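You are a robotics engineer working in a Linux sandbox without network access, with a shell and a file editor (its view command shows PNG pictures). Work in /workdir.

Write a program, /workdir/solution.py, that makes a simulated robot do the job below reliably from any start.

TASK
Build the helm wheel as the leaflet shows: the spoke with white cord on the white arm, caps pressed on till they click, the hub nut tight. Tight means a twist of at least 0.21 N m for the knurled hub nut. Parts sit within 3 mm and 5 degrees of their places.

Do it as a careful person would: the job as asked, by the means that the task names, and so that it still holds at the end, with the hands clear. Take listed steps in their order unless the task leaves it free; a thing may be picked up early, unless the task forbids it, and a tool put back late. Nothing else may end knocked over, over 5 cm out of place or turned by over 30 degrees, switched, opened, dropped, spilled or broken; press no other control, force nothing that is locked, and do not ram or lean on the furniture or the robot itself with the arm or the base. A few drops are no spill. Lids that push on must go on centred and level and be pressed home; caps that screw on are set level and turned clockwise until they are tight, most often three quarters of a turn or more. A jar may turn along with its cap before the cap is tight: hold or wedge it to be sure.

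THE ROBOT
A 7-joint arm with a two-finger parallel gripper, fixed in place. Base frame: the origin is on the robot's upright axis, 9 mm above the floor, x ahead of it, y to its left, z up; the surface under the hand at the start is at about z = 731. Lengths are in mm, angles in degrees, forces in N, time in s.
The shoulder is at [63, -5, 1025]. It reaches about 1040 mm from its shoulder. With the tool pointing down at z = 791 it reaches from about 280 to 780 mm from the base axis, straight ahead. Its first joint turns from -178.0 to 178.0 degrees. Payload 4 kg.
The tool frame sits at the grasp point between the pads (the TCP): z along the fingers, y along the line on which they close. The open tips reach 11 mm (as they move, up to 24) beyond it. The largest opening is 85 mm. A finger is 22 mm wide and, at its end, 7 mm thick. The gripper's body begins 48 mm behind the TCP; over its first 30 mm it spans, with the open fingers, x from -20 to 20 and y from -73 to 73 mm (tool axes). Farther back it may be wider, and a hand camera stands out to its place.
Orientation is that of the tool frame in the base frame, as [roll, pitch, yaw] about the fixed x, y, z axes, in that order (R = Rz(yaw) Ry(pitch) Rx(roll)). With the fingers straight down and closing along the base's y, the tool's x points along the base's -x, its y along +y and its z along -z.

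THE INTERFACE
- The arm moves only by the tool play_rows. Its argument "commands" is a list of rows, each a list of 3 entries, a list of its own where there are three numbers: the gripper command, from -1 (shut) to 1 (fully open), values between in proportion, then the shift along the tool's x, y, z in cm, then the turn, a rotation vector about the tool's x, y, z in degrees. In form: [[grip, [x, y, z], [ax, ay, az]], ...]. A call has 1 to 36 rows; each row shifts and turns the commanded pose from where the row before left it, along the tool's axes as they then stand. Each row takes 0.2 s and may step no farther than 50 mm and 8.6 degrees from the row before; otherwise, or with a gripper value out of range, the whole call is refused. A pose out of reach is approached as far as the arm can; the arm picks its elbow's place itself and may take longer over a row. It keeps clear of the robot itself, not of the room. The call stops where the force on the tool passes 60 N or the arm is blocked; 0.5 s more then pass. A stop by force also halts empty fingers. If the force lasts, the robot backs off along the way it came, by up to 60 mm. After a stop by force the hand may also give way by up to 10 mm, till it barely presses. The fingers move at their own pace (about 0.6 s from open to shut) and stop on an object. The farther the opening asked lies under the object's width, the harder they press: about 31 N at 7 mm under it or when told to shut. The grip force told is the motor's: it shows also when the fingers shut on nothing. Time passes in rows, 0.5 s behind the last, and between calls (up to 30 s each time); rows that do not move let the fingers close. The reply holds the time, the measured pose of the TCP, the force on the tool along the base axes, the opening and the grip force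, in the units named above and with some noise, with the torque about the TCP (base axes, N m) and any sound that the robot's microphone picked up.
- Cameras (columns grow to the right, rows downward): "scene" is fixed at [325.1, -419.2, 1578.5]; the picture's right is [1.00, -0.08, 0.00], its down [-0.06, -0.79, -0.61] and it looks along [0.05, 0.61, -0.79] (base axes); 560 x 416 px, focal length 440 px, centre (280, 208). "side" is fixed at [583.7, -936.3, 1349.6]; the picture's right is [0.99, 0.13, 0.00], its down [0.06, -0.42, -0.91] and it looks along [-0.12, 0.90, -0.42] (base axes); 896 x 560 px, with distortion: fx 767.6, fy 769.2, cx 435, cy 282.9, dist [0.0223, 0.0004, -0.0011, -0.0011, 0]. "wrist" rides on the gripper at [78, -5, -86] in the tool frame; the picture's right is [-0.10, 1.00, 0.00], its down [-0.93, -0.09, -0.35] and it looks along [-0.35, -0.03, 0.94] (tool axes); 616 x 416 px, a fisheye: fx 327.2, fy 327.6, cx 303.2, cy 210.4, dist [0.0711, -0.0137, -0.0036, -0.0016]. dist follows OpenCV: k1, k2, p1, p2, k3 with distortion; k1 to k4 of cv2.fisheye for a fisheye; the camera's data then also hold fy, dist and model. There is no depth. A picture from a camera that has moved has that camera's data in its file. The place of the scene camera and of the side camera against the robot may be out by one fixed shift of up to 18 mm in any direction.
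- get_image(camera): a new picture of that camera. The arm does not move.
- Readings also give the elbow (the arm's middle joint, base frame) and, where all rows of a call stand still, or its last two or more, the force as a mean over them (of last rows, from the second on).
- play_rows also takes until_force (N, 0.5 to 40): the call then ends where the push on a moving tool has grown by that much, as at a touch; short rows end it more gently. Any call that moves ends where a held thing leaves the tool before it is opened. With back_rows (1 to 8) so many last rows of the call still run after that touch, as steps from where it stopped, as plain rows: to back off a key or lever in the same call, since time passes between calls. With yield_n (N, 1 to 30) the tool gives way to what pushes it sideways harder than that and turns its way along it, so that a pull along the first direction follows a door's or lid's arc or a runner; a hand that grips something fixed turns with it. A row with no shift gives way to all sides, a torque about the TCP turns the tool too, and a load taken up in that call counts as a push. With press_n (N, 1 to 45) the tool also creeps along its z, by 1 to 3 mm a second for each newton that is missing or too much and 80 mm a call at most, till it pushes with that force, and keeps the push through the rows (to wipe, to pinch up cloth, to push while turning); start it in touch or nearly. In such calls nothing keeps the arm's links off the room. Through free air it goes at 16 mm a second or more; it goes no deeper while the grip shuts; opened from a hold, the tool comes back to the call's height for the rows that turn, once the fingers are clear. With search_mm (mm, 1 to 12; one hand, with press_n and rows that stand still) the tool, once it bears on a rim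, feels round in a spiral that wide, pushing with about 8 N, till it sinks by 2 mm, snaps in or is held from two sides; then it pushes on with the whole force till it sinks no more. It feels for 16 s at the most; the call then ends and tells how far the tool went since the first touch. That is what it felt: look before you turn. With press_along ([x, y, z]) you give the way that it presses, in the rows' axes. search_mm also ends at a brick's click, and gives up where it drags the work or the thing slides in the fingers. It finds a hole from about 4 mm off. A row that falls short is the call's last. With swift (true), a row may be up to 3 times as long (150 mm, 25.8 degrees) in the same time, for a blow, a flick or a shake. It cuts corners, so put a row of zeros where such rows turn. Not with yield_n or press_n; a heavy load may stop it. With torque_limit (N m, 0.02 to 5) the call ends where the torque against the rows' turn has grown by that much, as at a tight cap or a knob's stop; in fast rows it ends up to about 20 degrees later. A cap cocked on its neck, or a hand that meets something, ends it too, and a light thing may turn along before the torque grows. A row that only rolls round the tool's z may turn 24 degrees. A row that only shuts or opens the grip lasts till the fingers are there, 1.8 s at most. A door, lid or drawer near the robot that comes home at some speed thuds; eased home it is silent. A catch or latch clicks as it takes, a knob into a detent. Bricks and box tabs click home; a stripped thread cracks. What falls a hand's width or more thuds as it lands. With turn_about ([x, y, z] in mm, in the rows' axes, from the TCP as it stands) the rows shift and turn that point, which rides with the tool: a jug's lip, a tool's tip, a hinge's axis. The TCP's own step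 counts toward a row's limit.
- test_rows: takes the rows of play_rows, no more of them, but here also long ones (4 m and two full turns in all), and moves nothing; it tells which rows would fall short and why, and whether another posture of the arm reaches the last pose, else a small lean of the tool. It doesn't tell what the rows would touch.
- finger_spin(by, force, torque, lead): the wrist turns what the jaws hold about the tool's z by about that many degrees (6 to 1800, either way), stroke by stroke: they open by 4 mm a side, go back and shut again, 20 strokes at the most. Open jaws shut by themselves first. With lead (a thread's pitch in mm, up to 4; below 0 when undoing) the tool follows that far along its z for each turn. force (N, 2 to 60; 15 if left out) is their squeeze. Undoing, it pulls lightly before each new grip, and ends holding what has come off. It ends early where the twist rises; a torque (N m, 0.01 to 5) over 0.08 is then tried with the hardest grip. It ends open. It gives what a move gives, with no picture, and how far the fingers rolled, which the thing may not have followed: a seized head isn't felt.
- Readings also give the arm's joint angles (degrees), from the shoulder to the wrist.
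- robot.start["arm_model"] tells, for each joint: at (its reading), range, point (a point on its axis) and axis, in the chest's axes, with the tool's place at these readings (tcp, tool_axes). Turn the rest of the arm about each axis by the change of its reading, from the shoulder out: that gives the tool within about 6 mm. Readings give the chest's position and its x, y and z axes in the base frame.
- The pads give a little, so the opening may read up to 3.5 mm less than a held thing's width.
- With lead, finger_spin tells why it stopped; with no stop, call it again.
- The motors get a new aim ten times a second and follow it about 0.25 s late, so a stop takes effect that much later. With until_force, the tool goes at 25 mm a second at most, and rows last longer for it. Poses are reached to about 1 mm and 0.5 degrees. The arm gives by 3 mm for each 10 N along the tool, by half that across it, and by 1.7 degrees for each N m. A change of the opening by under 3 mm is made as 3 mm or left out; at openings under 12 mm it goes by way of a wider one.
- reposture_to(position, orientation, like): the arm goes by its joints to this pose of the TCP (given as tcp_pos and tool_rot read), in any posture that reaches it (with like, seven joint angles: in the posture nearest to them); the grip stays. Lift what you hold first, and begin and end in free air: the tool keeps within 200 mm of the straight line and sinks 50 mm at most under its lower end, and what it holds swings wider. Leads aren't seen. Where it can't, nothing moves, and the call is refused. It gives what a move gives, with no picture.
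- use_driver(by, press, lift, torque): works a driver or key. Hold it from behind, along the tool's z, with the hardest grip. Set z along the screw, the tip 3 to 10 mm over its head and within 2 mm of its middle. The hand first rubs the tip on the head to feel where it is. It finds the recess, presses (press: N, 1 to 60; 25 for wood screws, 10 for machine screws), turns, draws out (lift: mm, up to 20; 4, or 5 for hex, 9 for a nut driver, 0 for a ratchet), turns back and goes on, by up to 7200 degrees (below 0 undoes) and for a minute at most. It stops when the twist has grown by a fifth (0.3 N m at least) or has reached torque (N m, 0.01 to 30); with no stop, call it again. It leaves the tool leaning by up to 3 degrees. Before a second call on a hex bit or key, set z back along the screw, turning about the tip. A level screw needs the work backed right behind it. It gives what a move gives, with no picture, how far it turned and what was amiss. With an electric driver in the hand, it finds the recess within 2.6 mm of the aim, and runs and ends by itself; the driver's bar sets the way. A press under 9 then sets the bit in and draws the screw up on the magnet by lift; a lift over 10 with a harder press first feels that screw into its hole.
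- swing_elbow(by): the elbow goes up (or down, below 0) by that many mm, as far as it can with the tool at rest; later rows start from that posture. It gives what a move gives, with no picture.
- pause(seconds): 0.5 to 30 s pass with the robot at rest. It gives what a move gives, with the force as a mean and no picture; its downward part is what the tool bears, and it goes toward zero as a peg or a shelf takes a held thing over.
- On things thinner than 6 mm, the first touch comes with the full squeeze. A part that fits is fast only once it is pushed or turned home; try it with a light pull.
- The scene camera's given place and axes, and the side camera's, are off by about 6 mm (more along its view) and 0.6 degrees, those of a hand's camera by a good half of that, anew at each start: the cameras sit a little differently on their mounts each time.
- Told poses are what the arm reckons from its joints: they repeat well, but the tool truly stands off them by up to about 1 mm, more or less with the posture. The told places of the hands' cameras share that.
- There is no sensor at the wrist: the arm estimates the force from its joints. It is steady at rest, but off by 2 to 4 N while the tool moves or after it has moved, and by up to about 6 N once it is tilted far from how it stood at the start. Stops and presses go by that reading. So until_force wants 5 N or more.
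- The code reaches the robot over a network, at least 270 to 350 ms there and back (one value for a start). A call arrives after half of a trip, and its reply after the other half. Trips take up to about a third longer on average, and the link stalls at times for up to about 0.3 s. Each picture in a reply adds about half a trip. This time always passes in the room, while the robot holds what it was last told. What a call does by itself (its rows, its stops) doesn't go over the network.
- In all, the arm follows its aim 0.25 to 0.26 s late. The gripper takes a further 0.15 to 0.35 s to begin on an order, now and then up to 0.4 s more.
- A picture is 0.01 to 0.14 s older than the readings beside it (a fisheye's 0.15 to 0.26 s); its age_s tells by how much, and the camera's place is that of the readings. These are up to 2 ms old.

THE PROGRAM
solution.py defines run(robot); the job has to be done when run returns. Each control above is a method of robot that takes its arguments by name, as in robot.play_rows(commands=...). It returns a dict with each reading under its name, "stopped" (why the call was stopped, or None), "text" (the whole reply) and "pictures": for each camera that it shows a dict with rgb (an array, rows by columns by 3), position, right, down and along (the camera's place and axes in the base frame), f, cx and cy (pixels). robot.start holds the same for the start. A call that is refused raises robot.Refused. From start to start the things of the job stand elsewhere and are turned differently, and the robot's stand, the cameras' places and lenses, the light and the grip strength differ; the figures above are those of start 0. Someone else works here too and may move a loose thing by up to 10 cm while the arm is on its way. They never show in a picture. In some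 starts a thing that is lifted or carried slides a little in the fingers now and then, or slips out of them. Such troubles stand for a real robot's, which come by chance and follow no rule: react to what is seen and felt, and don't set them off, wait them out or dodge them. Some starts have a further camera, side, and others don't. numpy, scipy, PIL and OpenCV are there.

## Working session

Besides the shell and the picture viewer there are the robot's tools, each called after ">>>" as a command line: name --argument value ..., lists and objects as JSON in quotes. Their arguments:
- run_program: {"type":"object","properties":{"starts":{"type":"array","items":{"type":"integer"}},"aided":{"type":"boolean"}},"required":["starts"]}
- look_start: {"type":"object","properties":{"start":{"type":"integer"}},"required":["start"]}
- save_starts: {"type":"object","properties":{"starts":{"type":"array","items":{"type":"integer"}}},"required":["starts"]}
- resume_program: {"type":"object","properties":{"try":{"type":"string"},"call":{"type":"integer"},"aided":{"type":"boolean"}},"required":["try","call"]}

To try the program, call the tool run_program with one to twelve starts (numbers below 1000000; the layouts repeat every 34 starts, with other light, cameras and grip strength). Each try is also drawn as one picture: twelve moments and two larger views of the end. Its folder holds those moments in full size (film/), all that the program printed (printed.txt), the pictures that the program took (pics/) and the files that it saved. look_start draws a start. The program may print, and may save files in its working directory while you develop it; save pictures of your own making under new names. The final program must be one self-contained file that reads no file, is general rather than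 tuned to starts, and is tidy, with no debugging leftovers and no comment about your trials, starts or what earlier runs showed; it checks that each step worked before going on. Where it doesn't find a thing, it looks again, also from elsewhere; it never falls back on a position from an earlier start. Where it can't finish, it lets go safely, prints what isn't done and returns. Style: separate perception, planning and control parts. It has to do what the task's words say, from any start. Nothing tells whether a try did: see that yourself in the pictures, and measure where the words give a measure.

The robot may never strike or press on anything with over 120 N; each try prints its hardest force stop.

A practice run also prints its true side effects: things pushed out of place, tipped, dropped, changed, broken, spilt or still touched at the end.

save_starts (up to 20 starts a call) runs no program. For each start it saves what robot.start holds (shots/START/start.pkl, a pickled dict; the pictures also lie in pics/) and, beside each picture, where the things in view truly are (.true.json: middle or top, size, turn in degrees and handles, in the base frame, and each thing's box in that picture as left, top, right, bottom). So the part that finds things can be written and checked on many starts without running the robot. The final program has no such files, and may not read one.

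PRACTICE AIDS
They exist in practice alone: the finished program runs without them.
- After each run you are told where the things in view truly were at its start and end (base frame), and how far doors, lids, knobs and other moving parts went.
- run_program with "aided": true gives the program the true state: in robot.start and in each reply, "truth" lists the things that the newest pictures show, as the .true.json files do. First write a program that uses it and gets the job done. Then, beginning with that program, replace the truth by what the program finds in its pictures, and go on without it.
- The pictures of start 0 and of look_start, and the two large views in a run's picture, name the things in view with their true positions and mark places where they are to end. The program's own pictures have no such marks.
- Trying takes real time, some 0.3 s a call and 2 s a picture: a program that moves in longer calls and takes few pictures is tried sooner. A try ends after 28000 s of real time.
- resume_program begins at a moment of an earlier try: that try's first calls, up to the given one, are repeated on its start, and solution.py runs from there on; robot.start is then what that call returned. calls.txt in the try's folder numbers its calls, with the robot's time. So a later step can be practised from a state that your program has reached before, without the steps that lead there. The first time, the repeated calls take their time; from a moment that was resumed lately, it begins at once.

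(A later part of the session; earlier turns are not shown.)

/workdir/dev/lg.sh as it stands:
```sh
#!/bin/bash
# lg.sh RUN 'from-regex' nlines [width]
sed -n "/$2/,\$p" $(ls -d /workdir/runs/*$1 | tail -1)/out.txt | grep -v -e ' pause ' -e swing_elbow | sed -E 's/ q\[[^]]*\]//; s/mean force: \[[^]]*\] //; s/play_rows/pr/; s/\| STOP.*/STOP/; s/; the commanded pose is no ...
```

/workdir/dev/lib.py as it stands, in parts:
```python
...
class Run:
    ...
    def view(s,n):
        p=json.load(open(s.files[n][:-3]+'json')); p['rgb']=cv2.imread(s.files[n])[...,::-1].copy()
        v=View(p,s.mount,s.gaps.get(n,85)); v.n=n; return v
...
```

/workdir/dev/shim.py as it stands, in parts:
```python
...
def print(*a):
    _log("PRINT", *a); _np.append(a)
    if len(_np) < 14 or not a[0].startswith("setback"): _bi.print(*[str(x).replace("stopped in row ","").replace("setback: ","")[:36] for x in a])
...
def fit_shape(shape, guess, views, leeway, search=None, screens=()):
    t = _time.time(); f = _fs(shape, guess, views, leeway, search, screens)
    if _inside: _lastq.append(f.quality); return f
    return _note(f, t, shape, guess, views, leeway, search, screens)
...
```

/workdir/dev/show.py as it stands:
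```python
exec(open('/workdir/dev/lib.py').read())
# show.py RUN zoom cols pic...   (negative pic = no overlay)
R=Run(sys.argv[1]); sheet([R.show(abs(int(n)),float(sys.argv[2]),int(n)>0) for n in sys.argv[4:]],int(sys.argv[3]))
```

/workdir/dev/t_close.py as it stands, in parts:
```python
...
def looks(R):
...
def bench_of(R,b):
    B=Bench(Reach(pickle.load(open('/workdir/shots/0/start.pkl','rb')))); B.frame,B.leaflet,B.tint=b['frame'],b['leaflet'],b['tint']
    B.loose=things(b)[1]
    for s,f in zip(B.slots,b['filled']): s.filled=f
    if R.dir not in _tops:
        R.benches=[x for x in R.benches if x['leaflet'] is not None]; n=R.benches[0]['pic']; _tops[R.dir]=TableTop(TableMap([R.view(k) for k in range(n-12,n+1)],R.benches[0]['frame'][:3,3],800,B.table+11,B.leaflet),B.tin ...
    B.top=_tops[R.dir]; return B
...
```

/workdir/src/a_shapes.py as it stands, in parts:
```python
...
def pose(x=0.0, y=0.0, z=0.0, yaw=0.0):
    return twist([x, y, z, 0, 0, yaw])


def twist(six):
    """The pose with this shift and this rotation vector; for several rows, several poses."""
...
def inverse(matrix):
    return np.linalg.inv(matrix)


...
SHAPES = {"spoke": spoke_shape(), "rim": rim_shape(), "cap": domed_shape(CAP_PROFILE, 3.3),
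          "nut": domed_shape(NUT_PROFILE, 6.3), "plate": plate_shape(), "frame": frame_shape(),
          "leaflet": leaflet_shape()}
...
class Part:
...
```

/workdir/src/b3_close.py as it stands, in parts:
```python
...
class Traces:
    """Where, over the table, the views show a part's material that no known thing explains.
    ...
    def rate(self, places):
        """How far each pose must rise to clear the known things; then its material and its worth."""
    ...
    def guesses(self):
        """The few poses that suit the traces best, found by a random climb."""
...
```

```bash
cd /workdir && cat dev/t_close.py | head -60; cat dev/lib.py; python3 dev/show.py 016_start36 1 2 -117 -118 -119 -120 
```

```text
exec(open('/workdir/dev/lib.py').read())
import re
def looks(R):
    out=[];cur=None
    for l in open(R.dir+'/out.txt'):
        m=re.match(r'== look_around \[(.*)\]',l)
        if m: cur=[np.array([float(x) for x in m[1].split()]),[]]; out.append(cur)
        m=re.match(r'#\d+ PIC (\d+)',l)
        if m and cur and len(cur[1])<4: cur[1].append(int(m[1]))
    res=[]
    for p,pics in out:
        B=[b for b in R.benches if pics and b['pic']>=pics[-1]]
        if len(pics)==4 and B: res.append((p,pics,B[0]))
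    return res
def things(b):
    return [Part('frame',b['frame'])]+[Part(s.kind,b['frame']@s.seat) for s,f in zip(leaflet_slots(),b['filled']) if f],[Part(p['kind'],p['place'],p['score'],p['king']) for p in b['loose']]
_tops={}
def bench_of(R,b):
    B=Bench(Reach(pickle.load(open('/workdir/shots/0/start.pkl','rb')))); B.frame,B.leaflet,B.tint=b['frame'],b['leaflet'],b['tint']
    B.loose=things(b)[1]
    for s,f in zip(B.slots,b['filled']): s.filled=f
    if R.dir not in _tops:
        R.benches=[x for x in R.benches if x['leaflet'] is not None]; n=R.benches[0]['pic']; _tops[R.dir]=TableTop(TableMap([R.view(k) for k in range(n-12,n+1)],R.benches[0]['frame'][:3,3],800,B.table+11,B.leaflet),B.tint)
    B.top=_tops[R.dir]; return B
if __name__=='__main__':
  for d in sorted(glob.glob('runs/010*')):
    R=Run(d[5:]); print(d,[(pics[0],int(apart(p,b['frame'][:3,3])),sum(b['filled'])) for p,pics,b in looks(R)])
import glob,pickle,time,sys
for _f in sorted(glob.glob('/workdir/src/*.py')): exec(compile(open(_f).read(),_f,'exec'))
np.set_printoptions(precision=2,suppress=True,linewidth=170)
STARTS=[0,1,3,4,8,9,12,13,14,16,18,21,22,27,31,32]
def toolpose(p,r):
    T=np.eye(4); T[:3,:3]=Rotation.from_euler('xyz',r,degrees=True).as_matrix(); T[:3,3]=p; return T
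KIND={'wheel frame':'frame','king spoke':'spoke','spoke':'spoke','rim piece':'rim','hub plate':'plate','pin cap':'cap','hub nut':'nut'}
def tpose(t):
    k=KIND[t['name']]; T=pose(*t['centre'][:2],t['foot_top_z'][0],t['yaw'])
    return k,T@pose(*{'spoke':(9,0),'rim':(0,4.7)}.get(k,(0,0)))
def load(s):
    L=pickle.load(open(f'/workdir/data/s{s}.pkl','rb')); meta=L.pop()
    M=[inverse(toolpose(e['pos'],e['rot']))@told_pose(e['pic']) for e in L]
    m=Mount(M[0]@twist(np.mean([untwist(inverse(M[0])@x) for x in M],0)))
    V=[]
    for e in L:
        v=View(e['pic'],m,85); v.tag=e['tag']; v.q=e['q']; V.append(v)
    return V,m,meta
def draw(view,items,zoom=2,crop=None,screens=()):
    im=cv2.resize(view.rgb[...,::-1],None,fx=zoom,fy=zoom,interpolation=cv2.INTER_CUBIC); allp=[]
    for shape,place,*col in items:
        p,_=outline(shape,place,view,screens)
        if not len(p): continue
        px=(view.project(apply(place,p))+.5)*zoom-.5; allp.append(px)
        for x,y in px: cv2.circle(im,(int(round(x)),int(round(y))),1 if zoom>2.5 else 0,col[0] if col else (0,255,0),-1)
    if crop:
        c=(np.concatenate(allp).min(0)+np.concatenate(allp).max(0))/2 if allp else np.array(im.shape[1::-1])/2
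        im=cv2.getRectSubPix(im,crop,(float(int(c[0]))+.5,float(int(c[1]))+.5))
    return im
def sheet(ims,n,name='/workdir/tmp/a.png'):
    ims=list(ims)
    while len(ims)%n: ims.append(np.zeros_like(ims[0]))
    cv2.imwrite(name,np.vstack([np.hstack(ims[k:k+n]) for k in range(0,len(ims),n)]))
import json
class Run:
    def __init__(s,name):
        s.dir=sorted(glob.glob(f'/workdir/runs/*{name}'))[-1]; s.rec=pickle.load(open(s.dir+'/rec.pkl','rb'))
        s.files=[None]+sorted((f for f in glob.glob(s.dir+'/pics/*.png') if '/000_' not in f[-16:]),key=lambda f:int(f.split('/')[-1].split('_')[0]))
        s.fits=[r for r in s.rec if r['tag']=='fit']; s.benches=[r for r in s.rec if r['tag']=='bench']
        s.mount=Mount(s.fits[-1]['told']); s.mount.true=s.fits[-1]['true']
        s.gaps={n:g for r in s.fits for n,g in zip(r['pics'],r['gaps'])}
        s.gaps.update({r['pic']:r['gap'] for r in s.rec if r['tag']=='view'})
        s.truth={r['pic']:r['truth'] for r in s.rec if r['tag']=='truth'}
    def view(s,n):
        p=json.load(open(s.files[n][:-3]+'json')); p['rgb']=cv2.imread(s.files[n])[...,::-1].copy()
        v=View(p,s.mount,s.gaps.get(n,85)); v.n=n; return v
    def shape(s,name,filled):
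        if name!='wheel': return SHAPES[name]
        sh=SHAPES['frame']
        for sl,f in zip(leaflet_slots(),filled):
            if f: sh=sh.joined(SHAPES[sl.kind],sl.seat)
        return sh
    def show(s,n,zoom=1.5,fits=True):
        v=s.view(n); im=cv2.resize(v.rgb[...,::-1],None,fx=zoom,fy=zoom,interpolation=cv2.INTER_CUBIC)
        last={}
        for r in s.fits:
            if n in r['pics'] and fits: last[r['shape']]=r
        for k,r in last.items():
            p,_=outline(s.shape(k,r['filled']),r['place'],v,[(s.shape(a,r['filled']),b) for a,b in r['screens']])
            for x,y in (v.project(apply(r['place'],p))+.5)*zoom-.5: cv2.circle(im,(int(round(x)),int(round(y))),1 if zoom>1.9 or k not in("frame","wheel") else 0,(0,255,0) if k in('frame','wheel') else (255,255,0),-1)
        cv2.putText(im,'%d '%n+' '.join('%s %.2f'%(k,r['q']) for k,r in last.items()),(5,18),0,.6,(0,0,255),2); return im
```

View /workdir/tmp/a.png

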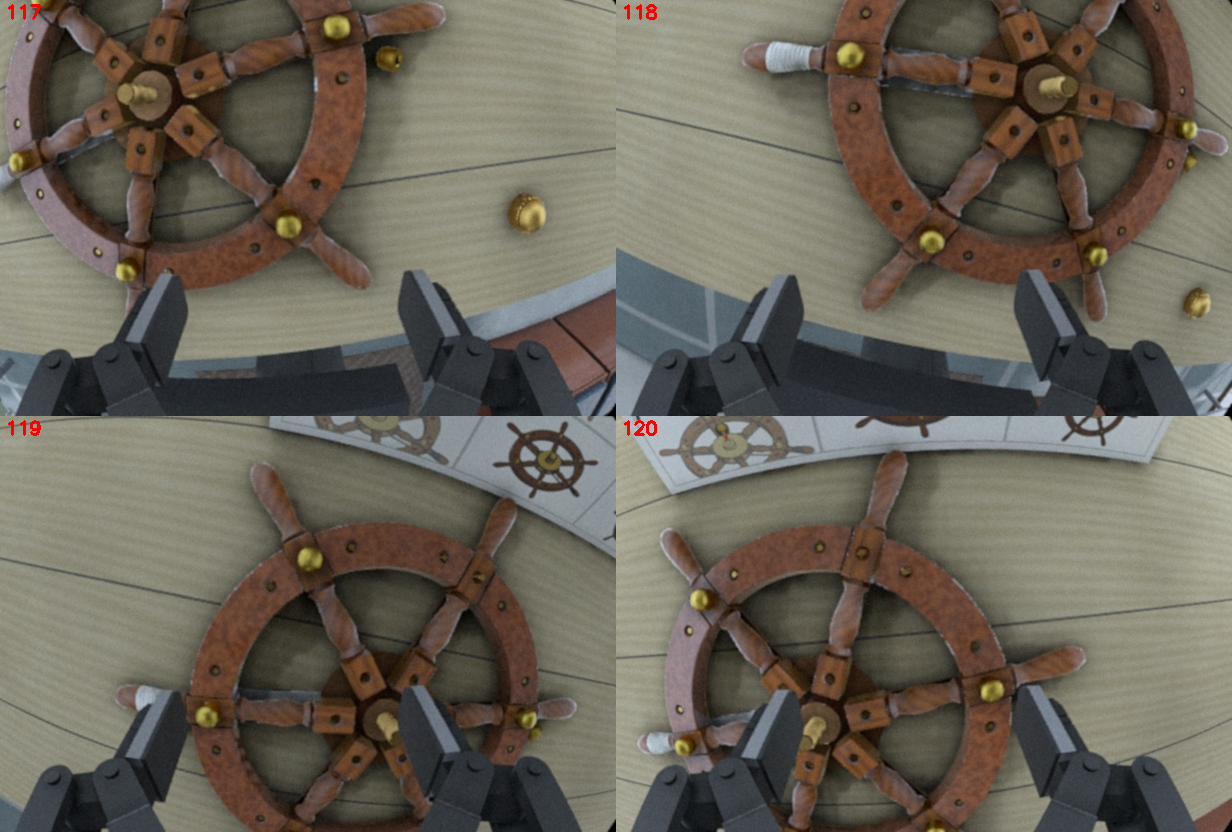

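```bash
cd /workdir && dev/lg.sh 016_start28 'traces nut pics 154' 40 200 | grep -v PIC; sed -n '/traces nut pics 154/,$p' runs/016_start28/out.txt | grep -v '^#' | sed -n '14,50p' | cut -c1-160
```

```text
   traces nut pics 154 nut@425,331/-0 s0.71 [424.54 330.98 767.66  -1.06  -1.68  -0.03] maxq 0.71 11s
   loose 1 nut@425,331/-0 s0.71
== pick grasp(nut@425,331/-0 s0.71 -> None cost=41 open=39 polar=[492.  42. 805.  63.   0.  -1.]) (2161s)
#814 pr n=21 g=39 d=[-18.7 -43.6 13.9] | t1884.6 [422.7 330.9 850.8] [178.5 -0.2 104.8] F[0.0 -1.0 0.7] M[0.27 -0.27 -0.09] gap39.2 gf0.1 
   fit nut pic 158 q 0.85 n 141 [-5.07 -2.51  0.1   0.   -0.   -0.  ] 0.0s
#817 pr n=2 g=39 d=[-1.2 -5.6 16.9] | t1887.8 [417.7 327.8 832.9] [178.5 -0.1 104.7] F[-0.8 -1.3 0.2] M[0.31 -0.35 -0.14] gap39.2 gf0.0 
#818 pr until_force=8.0 n=6 g=39 d=[0.0 0.0 28.0] | t1889.9 [418.5 328.8 805.2] [178.5 -0.2 104.8] F[-0.6 -1.0 -0.2] M[0.14 -0.33 -0.06] gap39.2 gf0.1 
#819 pr n=1 g=0 d=[0.0 0.0 0.0] | t1891.4 [418.5 328.8 805.2] [178.5 -0.2 104.7] F[-0.6 -1.1 -0.1] M[0.17 -0.36 -0.04] gap31.6 gf41.4 
== let_go (2182s)
#820 pr n=2 g=39 d=[0.0 0.0 0.0] | t1893.1 [418.4 328.8 805.2] [178.5 -0.2 104.7] F[-0.8 -1.1 -0.3] M[0.17 -0.34 -0.02] gap38.8 gf0.1 
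#821 pr n=1 g=39 d=[0.0 0.0 0.0] | t1894.2 [418.4 328.8 805.2] [178.5 -0.2 104.7] F[-0.8 -1.2 -0.2] M[0.17 -0.34 -0.04] gap38.8 gf0.1 
#822 pr n=4 g=39 d=[0.0 0.0 -15.0] | t1895.9 [418.4 328.7 820.6] [178.5 -0.2 104.7] F[0.3 -1.9 0.4] M[0.33 -0.23 -0.15] gap38.8 gf0.0 
#823 pr n=3 g=39 d=[0.0 0.6 -35.0] | t1897.5 [418.0 328.4 856.1] [178.5 -0.2 104.7] F[-1.2 -1.6 0.0] M[0.27 -0.37 -0.18] gap38.8 gf0.1 
== SETBACK in pick the fingers missed the nut
== SETBACK in fetch the fingers missed the nut
== SETBACK in advance the fingers missed the nut
PRINT setback: the fingers missed the nut
== back_off (2193s)
#825 pr n=2 g=39 d=[0.0 0.5 -30.0] | t1900.2 [417.8 328.3 885.4] [178.5 -0.2 104.7] F[0.7 -0.1 -0.7] M[0.15 -0.15 -0.13] gap38.8 gf0.1 
== look_around [418.61 328.85 830.41] (2194s)
#826 pr n=21 g=85 d=[-123.4 9.7 2.6] | t1905.3 [386.9 204.8 869.4] [179.9 -13.6 32.3] F[-0.1 -0.1 0.5] M[-0.05 -0.31 -0.13] gap85.2 gf0.0 
#829 pr n=12 g=85 d=[-2.7 -140.1 -0.7] | t1910.7 [292.1 307.7 868.7] [179.6 -13.7 52.8] F[-0.6 -1.4 -0.6] M[0.15 -0.39 -0.12] gap85.2 gf0.0 
#832 pr n=12 g=85 d=[124.5 21.0 36.6] | t1916.1 [389.3 396.8 869.3] [180.0 -19.8 50.2] F[0.9 -1.1 -1.6] M[0.26 -0.2 -0.16] gap85.2 gf0.1 
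#835 pr n=12 g=85 d=[-2.0 140.0 -0.7] | t1921.5 [483.6 293.5 869.3] [-179.9 -19.8 34.9] F[-0.1 0.4 -0.5] M[0.02 -0.34 -0.19] gap85.2 gf0.0 
== find_wheel list (2213s)
== find_fallen nut list [418.61 328.85 830.41] (2214s)
   height hub nut pics 159 4 q 0.58 None
   traces nut pics 159 None None maxq 0.70 11s
   loose 0
   -> fetch False
== search (2227s)
== survey (2227s)
#838 pr n=15 g=85 d=[-0.7 -98.2 -205.5] | t1939.9 [370.3 326.9 1064.8] [-179.9 -16.6 46.4] F[0.2 0.4 -0.9] M[-0.02 -0.33 -0.1] gap85.2 gf0.1 
#841 pr n=30 g=85 d=[-56.4 493.9 -16.5] | t1948.8 [426.2 -159.9 1064.0] [180.0 -15.2 -23.6] F[0.7 -1.8 -0.8] M[0.36 -0.1 -0.06] gap85.2 gf0.1 
   height hub nut pics 159 4 q 0.58 None
   traces nut pics 159 None None maxq 0.70 11s
   loose 0
   -> fetch False
== search (2227s)
== survey (2227s)
   loose 0
== look_around [405.13 362.85 744.33] (2309s)
== find_wheel list (2330s)
== find_fallen nut list [405.13 362.85 744.33] (2331s)
   height hub nut pics 177 4 q 0.68 -7.7
   traces nut pics 177 None None maxq 0.72 9s
   loose 0
   -> fetch False
== search (2342s)
== survey (2342s)
   loose 0
== look_around [404.94 362.94 744.33] (2425s)
== find_wheel list (2447s)
== find_fallen nut list [404.94 362.94 744.33] (2448s)
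   height hub nut pics 195 4 q 0.61 None
   traces nut pics 195 None None maxq 0.73 10s
   loose 0
   -> fetch False
== search (2459s)
== survey (2459s)
   loose 0
== finish (2542s)
== inspect (2542s)
== find_wheel list (2564s)
   height king spoke pics 213 4 q 0.78 -0.2
   height spoke 1 pics 213 4 q 0.86 -0.7
   height spoke 2 pics 213 4 q 0.81 -0.9
   height spoke 3 pics 213 4 q 0.87 -0.2
   height spoke 4 pics 213 4 q 0.86 -0.6
   height spoke 5 pics 213 4 q 0.87 -1.0
   height rim piece 1 pics 213 4 q 0.90 -0.7
```

```bash
cd /workdir && for r in 18 40; do echo ==== $r; sed -n '/DROP nut/,$p' runs/016_start$r/out.txt | grep -E '== pick|traces|n=1 g=0|SETBACK in pick|fit nut|shift_wheel|set_down|seat|loose' | sed -E 's/ q\[[^]]*\]//; s/ M\[[^]]*\]//' | cut -c1-170 | head -48; done
```

```text
==== 18
#914 play_rows n=1 g=0 d=[0.0 0.0 0.0] | t2050.3 [514.2 19.8 845.3] [-180.0 -0.1 3.1] F[-1.4 1.1 -1.1] mean force: [-1.42 0.89 -1.19] gap0.0 gf19.7 
== SETBACK in seat test drop nut
   loose 1 nut@514,19/-0 s0.74
== pick grasp(nut@514,19/-0 s0.74 -> None cost=116 open=33 polar=[455.   2. 774.  13.   0.  -0.]) (2314s)
   fit nut pic 166 q 0.72 n 163 [-0.12 -0.22  0.    0.    0.   -0.  ] 0.0s
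#934 play_rows n=1 g=0 d=[0.0 0.0 0.0] | t2089.0 [516.3 18.2 779.3] [-180.0 -0.1 14.9] F[0.9 0.8 9.6] mean force: [0.59 0.98 5.73] gap20.1 gf23.4 
== SETBACK in pick the fingers missed the nut
   loose 1 nut@517,18/-0 s0.82
== pick grasp(nut@517,18/-0 s0.82 -> None cost=115 open=34 polar=[ 457.    2.  774. -167.    0.    0.]) (2354s)
   fit nut pic 171 q 0.80 n 159 [ 0.94  0.66  0.   -0.    0.   -0.  ] 0.0s
#960 play_rows n=1 g=0 d=[0.0 0.0 0.0] | t2143.2 [520.7 18.3 779.9] [-180.0 0.3 -165.0] F[0.8 -0.5 9.3] mean force: [0.36 -0.55 6.77] gap19.8 gf24.2 
== SETBACK in pick the fingers missed the nut
   loose 1 nut@520,17/-0 s0.81
== pick grasp(nut@520,17/-0 s0.81 -> None cost=125 open=33 polar=[459.   2. 775.  43.   8.  -0.]) (2412s)
   fit nut pic 176 q 0.79 n 148 [-0.25  0.26  0.    0.    0.    0.  ] 0.0s
#986 play_rows n=1 g=0 d=[0.0 0.0 0.0] | t2199.9 [520.7 15.8 782.0] [179.5 -8.3 44.9] F[-0.5 -1.6 10.4] mean force: [-1.08 -1.08 8.62] gap16.7 gf23.9 
== SETBACK in pick the fingers missed the nut
   loose 1 nut@522,17/-0 s0.78
== pick grasp(nut@522,17/-0 s0.78 -> None cost=125 open=31 polar=[462.   2. 774. -17.   0.   0.]) (2465s)
   fit nut pic 181 q 0.86 n 170 [ 0.14 -0.01  0.    0.   -0.   -0.  ] 0.0s
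#1010 play_rows n=1 g=0 d=[0.0 0.0 0.0] | t2247.2 [524.5 16.4 779.3] [-179.6 -0.3 -15.1] F[1.7 -0.2 7.7] mean force: [1.49 -0.07 5.38] gap20.5 gf23.5 
== SETBACK in pick the fingers missed the nut
   loose 1 nut@524,16/-0 s0.79
   loose 1 nut@524,16/-0 s0.84
== pick grasp(nut@524,16/-0 s0.84 -> None cost=117 open=37 polar=[463.   2. 764. -32.  16.   0.]) (2593s)
   fit nut pic 200 q 0.96 n 170 [ 0.45  0.14  0.   -0.   -0.   -0.  ] 0.0s
#1078 play_rows n=1 g=0 d=[0.0 0.0 0.0] | t2390.7 [522.8 17.7 763.7] [-179.9 -15.8 -30.0] F[0.4 1.5 0.3] mean force: [0.14 1.93 0.5] gap31.9 gf23.6 
== set_down (2614s)
   loose 1 nut@598,-89/0 s0.64
== pick grasp(nut@598,-89/0 s0.64 -> hub nut cost=14 open=46 polar=[546.  -9. 762.  -6.  -0.   0.]) (2649s)
   fit nut pic 205 q 0.82 n 170 [-0.53 -0.21 -0.   -0.    0.   -0.  ] 0.0s
#1103 play_rows n=1 g=0 d=[0.0 0.0 0.0] | t2442.0 [598.1 -88.8 761.7] [-179.7 0.0 -15.1] F[0.3 -0.5 0.7] mean force: [0.46 -0.4 0.82] gap31.9 gf23.6 
== seat hub nut [ 0.  0. 40.  0.  0. 90.] (2662s)
   fit nut pic 206 q 0.93 n 104 [ 0.47 -0.02 -0.07  0.    0.01 -0.  ] 0.1s
#1108 play_rows n=1 g=0 d=[-0.3 -0.1 4.9] | t2451.3 [474.2 81.9 820.9] [-179.9 0.1 13.2] F[1.4 -1.1 -1.2] gap31.9 gf24.1 
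#1122 play_rows n=1 g=0 d=[0.0 0.0 0.0] | t2525.8 [474.4 81.1 808.6] [179.8 -0.1 131.0] F[0.3 -0.1 1.0] mean force: [0.26 -0.04 1.22] gap31.5 gf23.7 
#1135 play_rows n=1 g=0 d=[0.0 0.0 0.0] | t2617.1 [474.3 81.7 799.6] [-179.9 0.2 11.0] F[1.0 -1.7 1.7] mean force: [0.64 -1.16 1.66] gap31.9 gf23.3 
==== 40
#779 play_rows n=1 g=0 d=[0.0 0.0 0.0] | t1781.6 [398.3 427.4 841.7] [179.9 -0.1 67.4] F[0.0 1.5 0.0] mean force: [-0.12 1.31 -0.14] gap0.0 gf23.0 
== SETBACK in seat test drop nut
   loose 1 nut@393,428/-0 s0.87
== pick grasp(nut@393,428/-0 s0.87 -> None cost=112 open=34 polar=[543.  52. 770. -37.  -0.  -0.]) (2147s)
   fit nut pic 145 q 0.93 n 176 [ 0.67 -0.04  0.   -0.    0.    0.  ] 0.0s
#799 play_rows n=1 g=0 d=[0.0 0.0 0.0] | t1822.6 [396.6 431.0 781.1] [-179.5 -0.6 15.2] F[-1.0 -1.2 18.8] mean force: [0.25 -0.83 9.57] gap0.0 gf16.7 
== SETBACK in pick the fingers missed the nut
   loose 1 nut@394,429/-0 s0.87
== pick grasp(nut@394,429/-0 s0.87 -> None cost=115 open=33 polar=[544.  52. 770. 143.   0.  -0.]) (2192s)
   fit nut pic 150 q 0.86 n 168 [ 0.83  0.78  0.   -0.    0.   -0.  ] 0.0s
#825 play_rows n=1 g=0 d=[0.0 0.0 0.0] | t1880.3 [396.8 432.8 781.1] [179.8 0.4 -165.0] F[0.5 -1.5 17.4] mean force: [0.22 -1.22 11.96] gap0.0 gf16.7 
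== SETBACK in pick the fingers missed the nut
   loose 1 nut@394,431/-0 s0.86
== pick grasp(nut@394,431/-0 s0.86 -> None cost=118 open=32 polar=[545.  52. 770.  23.   0.  -0.]) (2241s)
   fit nut pic 155 q 0.76 n 175 [ 0.88 -1.13  0.    0.   -0.   -0.  ] 0.0s
== SETBACK in pick the fingers met something
   loose 1 nut@394,431/-0 s0.86
== pick grasp(nut@394,431/-0 s0.86 -> None cost=118 open=32 polar=[545.  52. 770.  83.   0.   0.]) (2297s)
   fit nut pic 160 q 0.92 n 173 [ 0.78 -0.11 -0.    0.    0.    0.  ] 0.0s
#869 play_rows n=1 g=0 d=[0.0 0.0 0.0] | t1974.0 [396.5 433.9 781.0] [179.4 -0.1 135.1] F[1.7 -1.2 17.2] mean force: [1.66 -1.11 11.11] gap0.0 gf16.9 
== SETBACK in pick the fingers missed the nut
   loose 1 nut@396,433/0 s0.84
   loose 1 nut@396,432/-0 s0.88
== pick grasp(nut@396,432/-0 s0.88 -> None cost=114 open=33 polar=[ 547.   52.  770. -112.   -0.    0.]) (2425s)
   fit nut pic 179 q 0.91 n 173 [ 0.19  0.28  0.   -0.   -0.   -0.  ] 0.0s
#939 play_rows n=1 g=0 d=[0.0 0.0 0.0] | t2132.5 [397.2 434.7 781.3] [-179.4 0.4 -60.1] F[-1.6 -1.7 17.7] mean force: [-0.12 -0.6 8.23] gap0.0 gf17.3 
== SETBACK in pick the fingers missed the nut
   loose 1 nut@396,433/-0 s0.83
== pick grasp(nut@396,433/-0 s0.83 -> None cost=118 open=33 polar=[ 548.   52.  770. -157.    0.   -0.]) (2470s)
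   fit nut pic 184 q 0.88 n 173 [ 0.31  1.04  0.   -0.    0.   -0.  ] 0.0s
== SETBACK in pick the fingers met something
   loose 1 nut@396,433/-0 s0.87
== pick grasp(nut@396,433/-0 s0.87 -> None cost=124 open=31 polar=[548.  52. 770.  -7.   0.  -0.]) (2534s)
   fit nut pic 189 q 0.86 n 171 [-0.4  -0.62  0.    0.   -0.   -0.  ] 0.0s
#985 play_rows n=1 g=0 d=[0.0 0.0 0.0] | t2237.8 [396.8 435.6 781.2] [179.9 -0.8 45.0] F[-1.0 -1.2 15.8] mean force: [1.69 -1.17 8.23] gap0.0 gf17.2 
== SETBACK in pick the fingers missed the nut
   loose 1 nut@396,435/-0 s0.87
== pick grasp(nut@396,435/-0 s0.87 -> None cost=128 open=35 polar=[550.  52. 772. -97.  16.   0.]) (2588s)
   fit nut pic 194 q 0.86 n 171 [-0.29  0.04 -0.   -0.    0.   -0.  ] 0.0s
#1009 play_rows n=1 g=0 d=[0.0 0.0 0.0] | t2286.9 [394.3 439.4 781.0] [-179.4 -15.9 -45.2] F[-2.9 1.1 13.6] mean force: [-0.26 -0.05 8.11] gap0.0 gf17.3 
== SETBACK in pick the fingers missed the nut
   loose 1 nut@398,435/-0 s0.86
== pick grasp(nut@398,435/-0 s0.86 -> None cost=100 open=37 polar=[551.  52. 759.  68.  -8.   0.]) (2633s)
   fit nut pic 199 q 0.85 n 123 [ 1.04 -0.5   0.    0.    0.   -0.  ] 0.0s
#1034 play_rows n=1 g=0 d=[0.0 0.0 0.0] | t2340.6 [398.5 435.2 759.2] [179.8 7.9 119.9] F[2.1 -0.6 0.7] mean force: [1.94 -0.61 0.48] gap31.8 gf27.2 
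== set_down (2650s)
   loose 1 nut@529,375/-0 s0.73
== pick grasp(nut@529,375/-0 s0.73 -> hub nut cost=13 open=46 polar=[601.  39. 758.   6.   0.   0.]) (2688s)
```

```bash
cd /workdir; python3 dev/show.py 016_start28 1 2 -136 -137 -138 158 && cat src/b3_close.py
```

```text
def likeness(kind, red, yellow):
    """From 0 to 1, how much a tint, taken against the table's, is that of a part's material."""
    excess = red - 0.04 if kind in WOODEN else yellow - 0.4 * np.maximum(red, 0) - 0.03
    return np.clip(excess / 0.14, 0, 1)


def sure_likeness(kind, red, yellow):
    """The same, but telling wood and brass from each other as well as from the table."""
    brass = np.clip((yellow - 1.4 * red) / 0.06, 0, 1)
    return likeness(kind, red, yellow) * (1 - brass if kind in WOODEN else brass)


def spoke_marks(place, views):
    """How dark a spoke's two holes are, and how much paler than its wood its handle is."""
    def mean_colour(view, xs, ys, z):
        points = apply(place, [[(x, y, z) for x in xs for y in ys]])
        return view.colours(view.project(points)).mean((0, 1)) if view.shows(points).all() else None

    holes, cords = [], []
    for view in views:
        for x in (0, INNER_PIN_CIRCLE - PIN_CIRCLE):
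            hole = mean_colour(view, (x - 1.5, x + 1.5), (-1.5, 1.5), WOOD_THICK - 1)
            block = mean_colour(view, (x - 7, x + 7), (-5, 0, 5), WOOD_THICK)
            if hole is not None and block is not None:
                holes.append(np.log((block[0] + 8) / (hole[0] + 8)))
        handle = mean_colour(view, np.linspace(CORD[0] + 4, CORD[1] - 4, 9), (-2, 0, 2), 15)
        neck = mean_colour(view, np.linspace(-55, -35, 9), (-2, 0, 2), 15)
        if handle is not None and neck is not None:
            cords.append(np.log((handle[1:].sum() + 16) / (neck[1:].sum() + 16)))
    return float(np.mean(holes or [0])), float(np.median(cords or [0]))


def spoke_at(fit, views):
    """The spoke that a fit found; one that shows no holes lies on its side."""
    holes, cord = spoke_marks(fit.place, views)
    place = fit.place if holes > 0.2 else fit.place @ tipped_over("spoke", 90, 0)
    return Part("spoke", place, fit.quality, king=cord > 0.4)


def settle(kind, guess, views, search=4.0, screens=()):
    """Fits a part that keeps its height and tilt."""
    part = Part(kind, guess)
    footing = pose(*part.body.mean(0)[:2], part.hull[:, 2].min())
    rest = inverse(footing) @ guess
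    turn = 3.0 if kind in WOODEN else 15.0 * within(part.tilt, 20, 160)
    fit = fit_shape(Shape().joined(SHAPES[kind], rest), footing, views, (5, 5, 0, 0, 0, turn),
                    (search, search, 0, 0, 0, turn * (kind in WOODEN)), screens)
    return replace(fit, place=fit.place @ rest)


def tipped_over(kind, roll, pitch):
    """A part's pose after tipping over on the spot."""
    turned = twist([0, 0, 0, roll, pitch, 0]) @ pose(z=-SHAPES[kind].top / 2)
    return raised(turned, -apply(turned, SHAPES[kind].points)[:, 2].min())


def most_upright(kind, place):
    """Of the poses in which a part has the same outline as in this one, the most upright."""
    turns = {"spoke": [(90, 0), (180, 0), (270, 0)], "rim": [(0, 180)]}.get(kind, [])
    places = [place] + [place @ tipped_over(kind, *turn) for turn in turns]
    return max(places, key=lambda other: other[2, 2])


def other_rests(kind):
    """The poses of a cap or the nut on its side, on its shoulder and on its dome."""
    leaning = [pose(z=-sag, yaw=yaw) @ tipped_over(kind, 0, tilt)
               for tilt, sag in ((90, 0), (127, 1.6)) for yaw in range(0, 360, 30)]
    return leaning + [tipped_over(kind, 0, 180)]


def credit(kind, fit, views):
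    """A fit's quality; less if it has a cap or the nut tipped over though no view shows the dark bore."""
    part, bore = Part(kind, fit.place), apply(fit.place, [1.2 * direction(np.arange(0, 360, 45.0))])

    def shows_bore(view):
        hole, metal = (np.median(view.colours(view.project(points))[..., 0]) + 8
                       for points in (bore, part.body[None, :200]))
        return angle_between(view.eye - bore[0, 0], -fit.place[:3, 2]) < 82 and hole < 0.55 * metal

    return fit.quality - 0.13 * (kind in DOMED and part.tipped and not any(map(shows_bore, views)))


def identify(kind, spot, views, screens, close):
    """The part at a spot of a map; close views also tell whether a round one has tipped."""
    fit = settle(kind, spot, views, 5, screens)
    if kind == "spoke":
        turned = settle(kind, spot @ pose(-18, yaw=180), views, 7, screens)
        return spoke_at(max(fit, turned, key=lambda f: f.quality + spoke_marks(f.place, views)[0]), views)
    if kind in DOMED and close and fit.quality > 0.3:
        other = max((settle(kind, fit.place @ rest, views, 3, screens) for rest in other_rests(kind)),
                    key=lambda f: credit(kind, f, views))
        fit = other if credit(kind, other, views) > fit.quality + 0.03 else fit
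    return Part(kind, fit.place, fit.quality)


def spot_parts(kind, views, chart, bench, close):
    """The parts of one kind that lie on the table and are not yet known; the surest first."""
    wooden, free, screens, sureness = kind in WOODEN, bench.free_cells(chart, 7), bench.screens(), {}
    stencils = ((yaw, part_stencil(kind, yaw)) for yaw in (range(0, 360, 4) if wooden else [0]))
    score, turn = best_response(likeness(kind, *chart.against(bench.tint)) * free, stencils)
    score *= free
    while score.max() > 0.5:
        best = np.unravel_index(score.argmax(), score.shape)
        spot = pose(*chart.points[best][:2], bench.table, turn[best])
        part = identify(kind, spot, nearest_views(views, spot, 4 if close else 3), screens, close)
        if part.score * score[best] > 0.48 and part.score > (0.7 if wooden else 0.58):
            sureness[part] = part.score * score[best]
            score *= ~chart.under([part], 7)
        cv2.circle(score, (int(best[1]), int(best[0])), 10 if wooden else 4, 0.0, -1)
    return sorted(sureness, key=sureness.get, reverse=True)


def stray_patches(kind, chart, bench):
    """The middles of the unexplained patches of a map that have a part's tint, the largest first."""
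    patches, count = ndimage.label((likeness(kind, *chart.against(bench.tint)) > 0.6) & bench.free_cells(chart, 14))
    cells = sorted((chart.points[patches == k + 1] for k in range(count)), key=len, reverse=True)
    return [patch.mean(0) for patch in cells if len(patch) * CELL ** 2 > 80]


class Traces:
    """Where, over the table, the views show a part's material that no known thing explains.

    This finds a part that has fallen on something, at whatever height and tilt it lies.
    """

    VOXEL, SIZE = 3.0, (130, 130, 29)

    def __init__(self, kind, views, point, bench):
        self.kind, self.views, self.screens = kind, views, bench.screens()
        self.corner = np.r_[point[:2] - self.VOXEL * self.SIZE[0] / 2, bench.table]
        self.points = self.corner + self.VOXEL * np.moveaxis(np.indices(self.SIZE), 0, -1)
        *signs, seen = sum(self.unexplained(view, point, bench) for view in views)
        self.material, self.edges = signs / np.maximum(seen, 2)
        self.ground = np.full(self.SIZE[:2], bench.table)
        solid = np.concatenate([thing.body for thing in bench.wheel() + bench.loose])
        np.maximum.at(self.ground, self.voxel(solid)[:2], solid[:, 2])

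    def unexplained(self, view, point, bench):
        """For each voxel: whether a view's tint speaks for the part or against it, its edges, and if it shows."""
        chart = TableMap([view], point, 330, bench.table, bench.leaflet)

        def behind(points):
            rays = points - view.eye
            return chart.cell(view.eye + rays * (bench.table - view.eye[2]) / rays[..., 2:])

        def shadow(points):
            mask = np.zeros(chart.seen.shape, bool)
            mask[behind(points)] = True
            return ndimage.binary_dilation(mask, np.ones((3, 3))) & chart.seen

        frame, *parts = bench.wheel() + bench.loose
        alike, unlike = shadow(frame.body[BODIES["frame"][:, 2] > PIN_TOP]), np.zeros(chart.seen.shape, bool)
        for part in parts:
            mask, same = shadow(part.body), (part.kind in WOODEN) == (self.kind in WOODEN)
            alike[mask], unlike[mask] = same, not same
        tint, bare_frame = chart.against(bench.tint), shadow(frame.body) & ~alike & ~unlike
        sure = sure_likeness(self.kind, *tint)
        unlike |= bare_frame & (sure[bare_frame].sum() < 0.3 * bare_frame.sum())
        votes = np.select([unlike, alike | bare_frame], [sure, 0], likeness(self.kind, *tint) + sure - 1)
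        levels = np.log(view.colours(view.project(chart.points)) + 15)
        change = np.linalg.norm(np.concatenate(np.gradient(levels, axis=(0, 1)), -1), axis=-1)
        edges = np.clip(change / 0.15 - 0.3, 0, 1)
        edges[shadow(apply(bench.frame, outline(*self.screens[0], view)[0]))] *= 0.4
        seen, cells = chart.seen & (bench.top.inset(chart.points) > 0), behind(self.points)
        return np.array([(layer * seen)[cells] for layer in (votes, edges, 1)])

    def voxel(self, points):
        index = np.rint((points - self.corner) / self.VOXEL).astype(int).clip(0, np.array(self.SIZE) - 1)
        return index[..., 0], index[..., 1], index[..., 2]

    def rate(self, places):
        """How far each pose must rise to clear the known things; then its material and its worth."""
        edges = SHAPES[self.kind].edges
        edges = edges[edges[:, 2, 2] > 0.9, 0][::2]
        body, edges = (points @ places[:, :3, :3].swapaxes(1, 2) + places[:, None, :3, 3]
                       for points in (BODIES[self.kind][:120], edges))
        rise = np.sort(self.ground[self.voxel(body)[:2]] - body[..., 2], axis=1)[:, -4].clip(0)
        body, edges = (points + rise[:, None, None] * UP for points in (body, edges))
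        material = self.material[self.voxel(body)].mean(1)
        sharpness = 0 if self.kind in DOMED else self.edges[self.voxel(edges)].mean(1)
        height = body[..., 2].mean(1) + body[..., 2].max(1) - 2 * self.corner[2]
        return rise, material, material + sharpness - height / 180

    def seeds(self, chance, count):
        """Poses at random that pass through the unexplained material, most of them fairly level."""
        weight = self.material.clip(0.01).ravel() ** 4
        spots = chance.choice(self.points.reshape(-1, 3), count, p=weight / weight.sum())
        tilts = chance.normal(0, (12, 12, 0), (count, 3))
        tilts[:, 0] += chance.choice([0, 0, 0, 0, 90, -90], count) * (self.kind == "rim")
        return (twist(np.c_[spots, np.outer(chance.uniform(-180, 180, count), UP)]) @ twist(np.c_[0 * spots, tilts])
                @ twist(np.c_[-chance.choice(BODIES[self.kind], count), 0 * tilts]))

    def guesses(self):
        """The few poses that suit the traces best, found by a random climb."""
        chance, body = np.random.default_rng(0), BODIES[self.kind]
        places = self.seeds(chance, 20000)
        places, worths = places[np.argsort(-self.rate(places)[2])[:300]], np.full(300, -9.0)
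        for spread in np.geomspace(4, 0.5, 300):
            tried = places @ twist(chance.normal(0, spread, (len(places), 6)))
            rise, _, worth = self.rate(tried)
            tried[:, 2, 3] += rise
            better = worth > worths
            places[better], worths[better] = tried[better], worth[better]
        marks, kept = body[:30] if self.kind in WOODEN else body.mean(0), []
        for place in places[np.argsort(-worths)[:np.sum(worths > worths.max() - 0.3)]]:
            if all(abs(apply(place, marks) - apply(other, marks)).max() > 12 for other in kept):
                kept.append(place)
        return kept[:4]

    def fits_near(self, guess):
        """Fits at any height and tilt, from starts round a guess."""
        shape, turn = SHAPES[self.kind], 6 * (self.kind in WOODEN)
        starts, searches = [guess], [(9, 6, 9, 14, 8, turn), (4, 3, 4, 8, 4, turn / 2)]
        if self.kind in WOODEN:
            ends = [pose(), pose(-18, yaw=180)] if self.kind == "spoke" else [pose()]
            starts = [guess @ end @ twist([0, 0, WOOD_THICK / 2, roll, 0, 0]) @ pose(z=-WOOD_THICK / 2)
                      for end in ends for roll in (-28, 0, 28)]
        elif self.kind in DOMED:
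            footing = pose(*Part(self.kind, guess).body.mean(0) - shape.top / 2 * UP)
            starts, searches = [footing @ rest for rest in [pose()] + other_rests(self.kind)], [(5, 5, 5, 0, 0, 0)]
        for place in starts:
            for search in searches:
                fit = fit_shape(shape, place, self.views, (5, 5, 5, 10, 10, turn), search, self.screens)
                place = fit.place
            yield fit

    def find(self, hints):
        """The part that left the traces, or None; `hints` are further poses near which it may lie."""
        fits = [fit for guess in self.guesses() + hints for fit in self.fits_near(guess)]
        rise, material, _ = self.rate(np.array([fit.place for fit in fits]))
        quality = np.array([credit(self.kind, fit, self.views) for fit in fits])
        worth = (quality + material / 3) * (quality > 0.68) * (rise < 4)
        worth *= material > (0.55 if self.kind == "cap" else 0.08)
        if not worth.any():
            return None
        fit = fits[worth.argmax()]
        fit.place = most_upright(self.kind, fit.place)
        return spoke_at(fit, self.views) if self.kind == "spoke" else Part(self.kind, fit.place, fit.quality)


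def height_in_slot(slot, views, bench):
    """How far over its seat the views show a part on this slot's pins, or None if they show none."""
    shape, seat, screens = SHAPES[slot.kind], bench.seated(slot).place, bench.screens(but=slot)
    tilt, turn = 2 * (slot.kind not in DOMED), 0.7 * (slot.kind in WOODEN)
    fits = [fit_shape(shape, raised(seat, height), views, (0.5, 0.5, 4, tilt, tilt, turn), (0, 0, 4, 0, 0, 0), screens)
            for height in ((0, 6, 12) if slot.kind == "nut" else [0])]
    fit = max(fits, key=lambda fit: fit.quality)
    part = Part(slot.kind, fit.place)
    if fit.quality < {"cap": 0.4, "spoke": 0.55}.get(slot.kind, 0.65) or part.tilt > 4:
        return None
    if slot.kind == "cap" and share_of_material(part, views, bench.tint) < 0.38:
        return None
    return fit.place[2, 3] - seat[2, 3]


def share_of_material(part, views, table_tint):
    """How much of a part's place shows its material."""
    points = part.body[:200]
    tint = np.concatenate([tints(view.colours(view.project(points[None])))[0, view.shows(points)] for view in views])
    return sure_likeness(part.kind, *(tint - table_tint).T).sum() / max(len(tint), 1)


def wheel_has_moved(views, bench):
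    """Whether the views take in the wheel's place and do not show it there."""
    fit = fit_shape(bench.wheel_shape(), bench.frame, views, (2, 2, 1, 0, 0, 1))
    return fit.count > 150 and fit.quality < 0.5


def calibrate(mount, views, sightings, frame):
    """Sets the camera's true mount from the frame's poses in the camera; returns the frame's pose."""
    def misfit(guess):
        back, camera = inverse(frame @ pose(*guess[6:])), mount.told @ twist(guess[:6])
        errors = [untwist(back @ view.tool @ camera @ sighting) / [0.3, 0.3, 0.3, 0.1, 0.1, 0.1]
                  for view, sighting in zip(views, sightings)]
        return np.concatenate(errors + [guess[:6] / [3, 3, 4, 0.3, 0.3, 0.3]])

    found = least_squares(misfit, np.zeros(10), loss="soft_l1", f_scale=2).x
    mount.true = mount.told @ twist(found[:6])
    return frame @ pose(*found[6:])


def fit_held(kind, guess, view):
    """Fits a part between the fingers: as it was taken or, if that shows, slid and turned on the pads."""
    wooden = kind in WOODEN
    lengthwise = np.array([1, 0, 0, 0, 0, -np.degrees(1 / PIN_CIRCLE) * (kind == "rim")])

    def best(pitches, leeway, search):
        fits = [fit_shape(SHAPES[kind], guess @ twist(slide * lengthwise) @ twist([0, 0, 0, 0, pitch, 0]),
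                          [view], leeway, search) for slide in (0, -4, 4, -8, 8) for pitch in pitches]
        return max(fits, key=lambda fit: fit.quality - 0.003 * abs(untwist(inverse(guess) @ fit.place)).sum())

    kept = best([0], (2, 0.5, 0.2, 0, 0.2, 0.8 * wooden), (2, 0, 0, 0, 0, 0))
    needed = kept.quality + (0.06 if wooden else 0.12)
    if needed > 0.97 or kind in DOMED:
        return kept
    slid = best([0, -6, 6], (2, 0.5, 3, 0, 4, 0.8 * wooden), (2, 0, 4, 0, 3, 0))
    return slid if slid.quality > needed else kept
```

View /workdir/tmp/a.png

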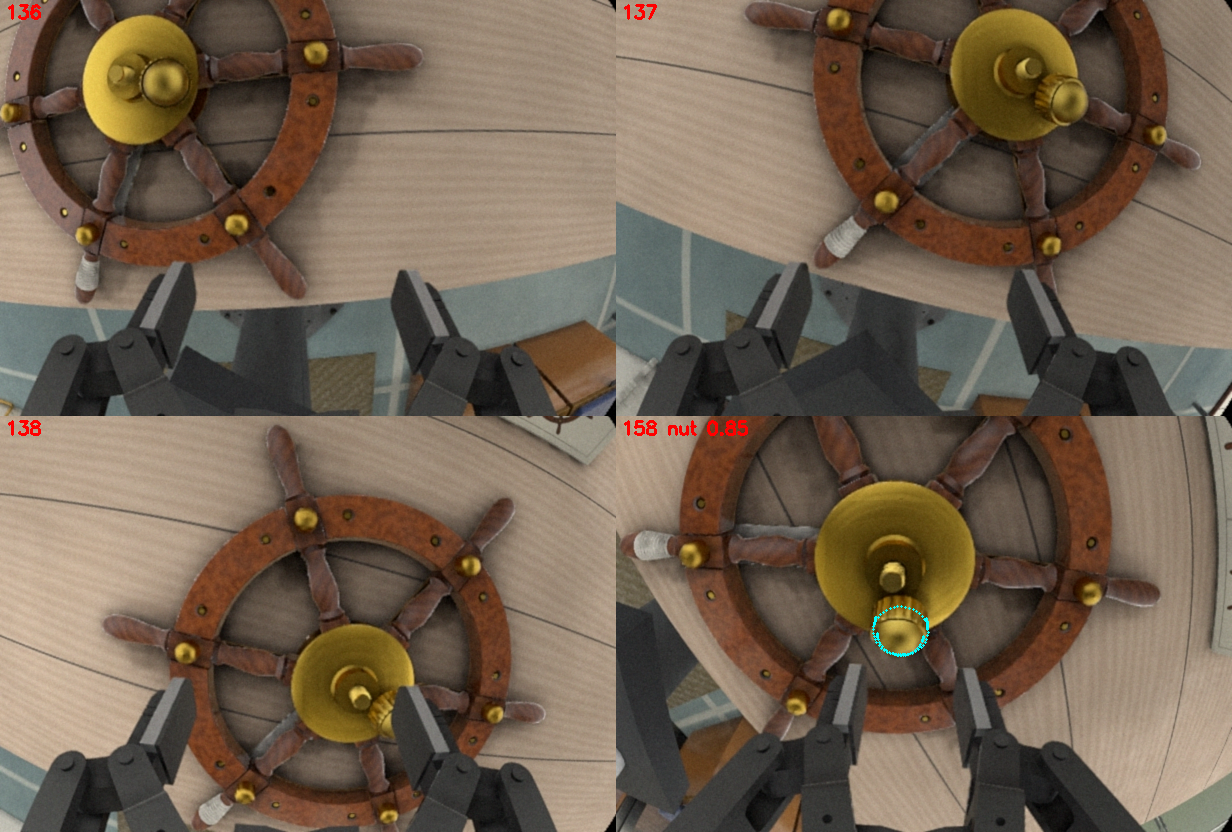

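```bash
cd /workdir && sed -n '/^def plate_shape\|"plate"/,+8p' src/a_shapes.py | head -60; cat > dev/t_onplate.py <<'E'
__name__='x'; exec(open('/workdir/dev/t_close.py').read())
R=Run('016_start28')
for p,pics,b in looks(R):
    if pics[0]<136: continue
    B=bench_of(R,b); B.loose=[]; V=[R.view(n) for n in pics]
    tr=[t for n in pics for t in R.truth.get(n,[]) if t['name']=='hub nut']
    print(pics,tr[:1])
    T=Traces('nut',V,p,B); t=time.time()
    hints=[B.frame@pose(yaw=a)@pose(28,0,33)@twist([0,0,0,0,tilt,0]) for a in range(0,360,20) for tilt in (15,)]
    fits=[]
    for h in hints:
        f=fit_shape(SHAPES['nut'],h,V,(5,5,5,10,10,0),(6,6,6,10,15,0),T.screens)
        fits.append(f)
    rise,mat,_=T.rate(np.array([f.place for f in fits]))
    for k in np.argsort([-f.quality for f in fits])[:4]:
        f=fits[k]; print('  q %.2f rise %.1f mat %.2f'%(f.quality,rise[k],mat[k]),(inverse(B.frame)@f.place)[:3,3],'tilt %.0f'%Part('nut',f.place).tilt)
    print('  %.0fs'%(time.time()-t))
    g=T.guesses(); print('  guesses',[(inverse(B.frame)@x)[:3,3].round() for x in g])
E
python3 dev/t_onplate.py 2>&1 | cut -c1-330
```

```text
def plate_shape():
    shape = turned_solid(PLATE_PROFILE, bore=7.5)
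    (_, _), (brim, radius), (_, _), (top, boss) = PLATE_PROFILE
    shape.add_arc((0, 0), radius, 0, brim)
    shape.add_arc((0, 0), boss, None, top)
    shape.add_arc((0, 0), 6.7, None, top, hollow=True)
    return shape


          "nut": domed_shape(NUT_PROFILE, 6.3), "plate": plate_shape(), "frame": frame_shape(),
          "leaflet": leaflet_shape()}


def thinned(points, spacing):
    return points[np.unique(np.rint(points / spacing), axis=0, return_index=True)[1]]


def hull_points(kind):
[136, 137, 138, 139] []
  q 0.92 rise 0.0 mat 0.07 [-5.54 26.72 34.95] tilt 21
  q 0.70 rise 0.0 mat 0.01 [-1.73 21.75 35.7 ] tilt 19
  q 0.70 rise 0.0 mat 0.06 [-9.23 28.4  28.75] tilt 20
  q 0.58 rise 0.0 mat -0.02 [23.3  17.91 26.45] tilt 5
  1s
  guesses [array([-87., -83.,  22.]), array([ -38., -105.,   22.]), array([-113.,  -31.,   22.]), array([-74., -89.,  22.])]
[154, 155, 156, 157] []
  q 0.94 rise 0.0 mat 0.10 [-5.07 25.87 35.73] tilt 25
  q 0.75 rise 0.0 mat 0.05 [-3.94 29.1  28.53] tilt 10
  q 0.63 rise 0.0 mat 0.04 [-7.1  27.39 28.53] tilt 3
  q 0.57 rise 0.0 mat -0.07 [20.61 22.26 34.45] tilt 7
  1s
  guesses [array([-87., -75.,  22.]), array([ -36., -112.,   22.]), array([-114.,  -31.,   22.]), array([-14.,  35.,  25.])]
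[159, 160, 161, 162] []
  q 0.93 rise 0.0 mat 0.07 [-6.56 26.37 34.65] tilt 22
  q 0.76 rise 0.0 mat 0.07 [-8.88 29.27 31.26] tilt 10
  q 0.65 rise 0.4 mat 0.03 [-0.97 24.9  29.53] tilt 26
  q 0.59 rise 0.0 mat -0.05 [25.68 16.15 29.54] tilt 11
  1s
  guesses [array([178., 172.,   1.]), array([ -38., -110.,   22.]), array([-113.,   16.,   24.]), array([-81., -81.,  21.])]
[177, 178, 179, 180] []
  q 0.94 rise 0.0 mat 0.09 [-6.05 25.49 35.54] tilt 26
  q 0.74 rise 0.0 mat 0.04 [-7.88 27.84 28.97] tilt 10
  q 0.70 rise 0.0 mat 0.05 [-1.84 30.29 28.57] tilt 11
  q 0.58 rise 1.4 mat -0.02 [20.58 20.8  25.26] tilt 2
  2s
  guesses [array([-87., -83.,  22.]), array([-13.,  38.,  25.]), array([-75., -89.,  22.]), array([-113.,  -30.,   22.])]
[195, 196, 197, 198] []
  q 0.92 rise 0.0 mat 0.10 [-6.17 25.57 35.64] tilt 24
  q 0.70 rise 0.0 mat 0.09 [-7.45 29.12 32.04] tilt 8
  q 0.63 rise 0.0 mat 0.04 [-1.65 29.88 27.62] tilt 11
  q 0.57 rise 0.0 mat -0.02 [22.23 19.23 26.33] tilt 7
  2s
  guesses [array([-15.,  37.,  25.]), array([-79., -85.,  22.]), array([ -40., -106.,   22.]), array([-113.,  -31.,   22.])]
```

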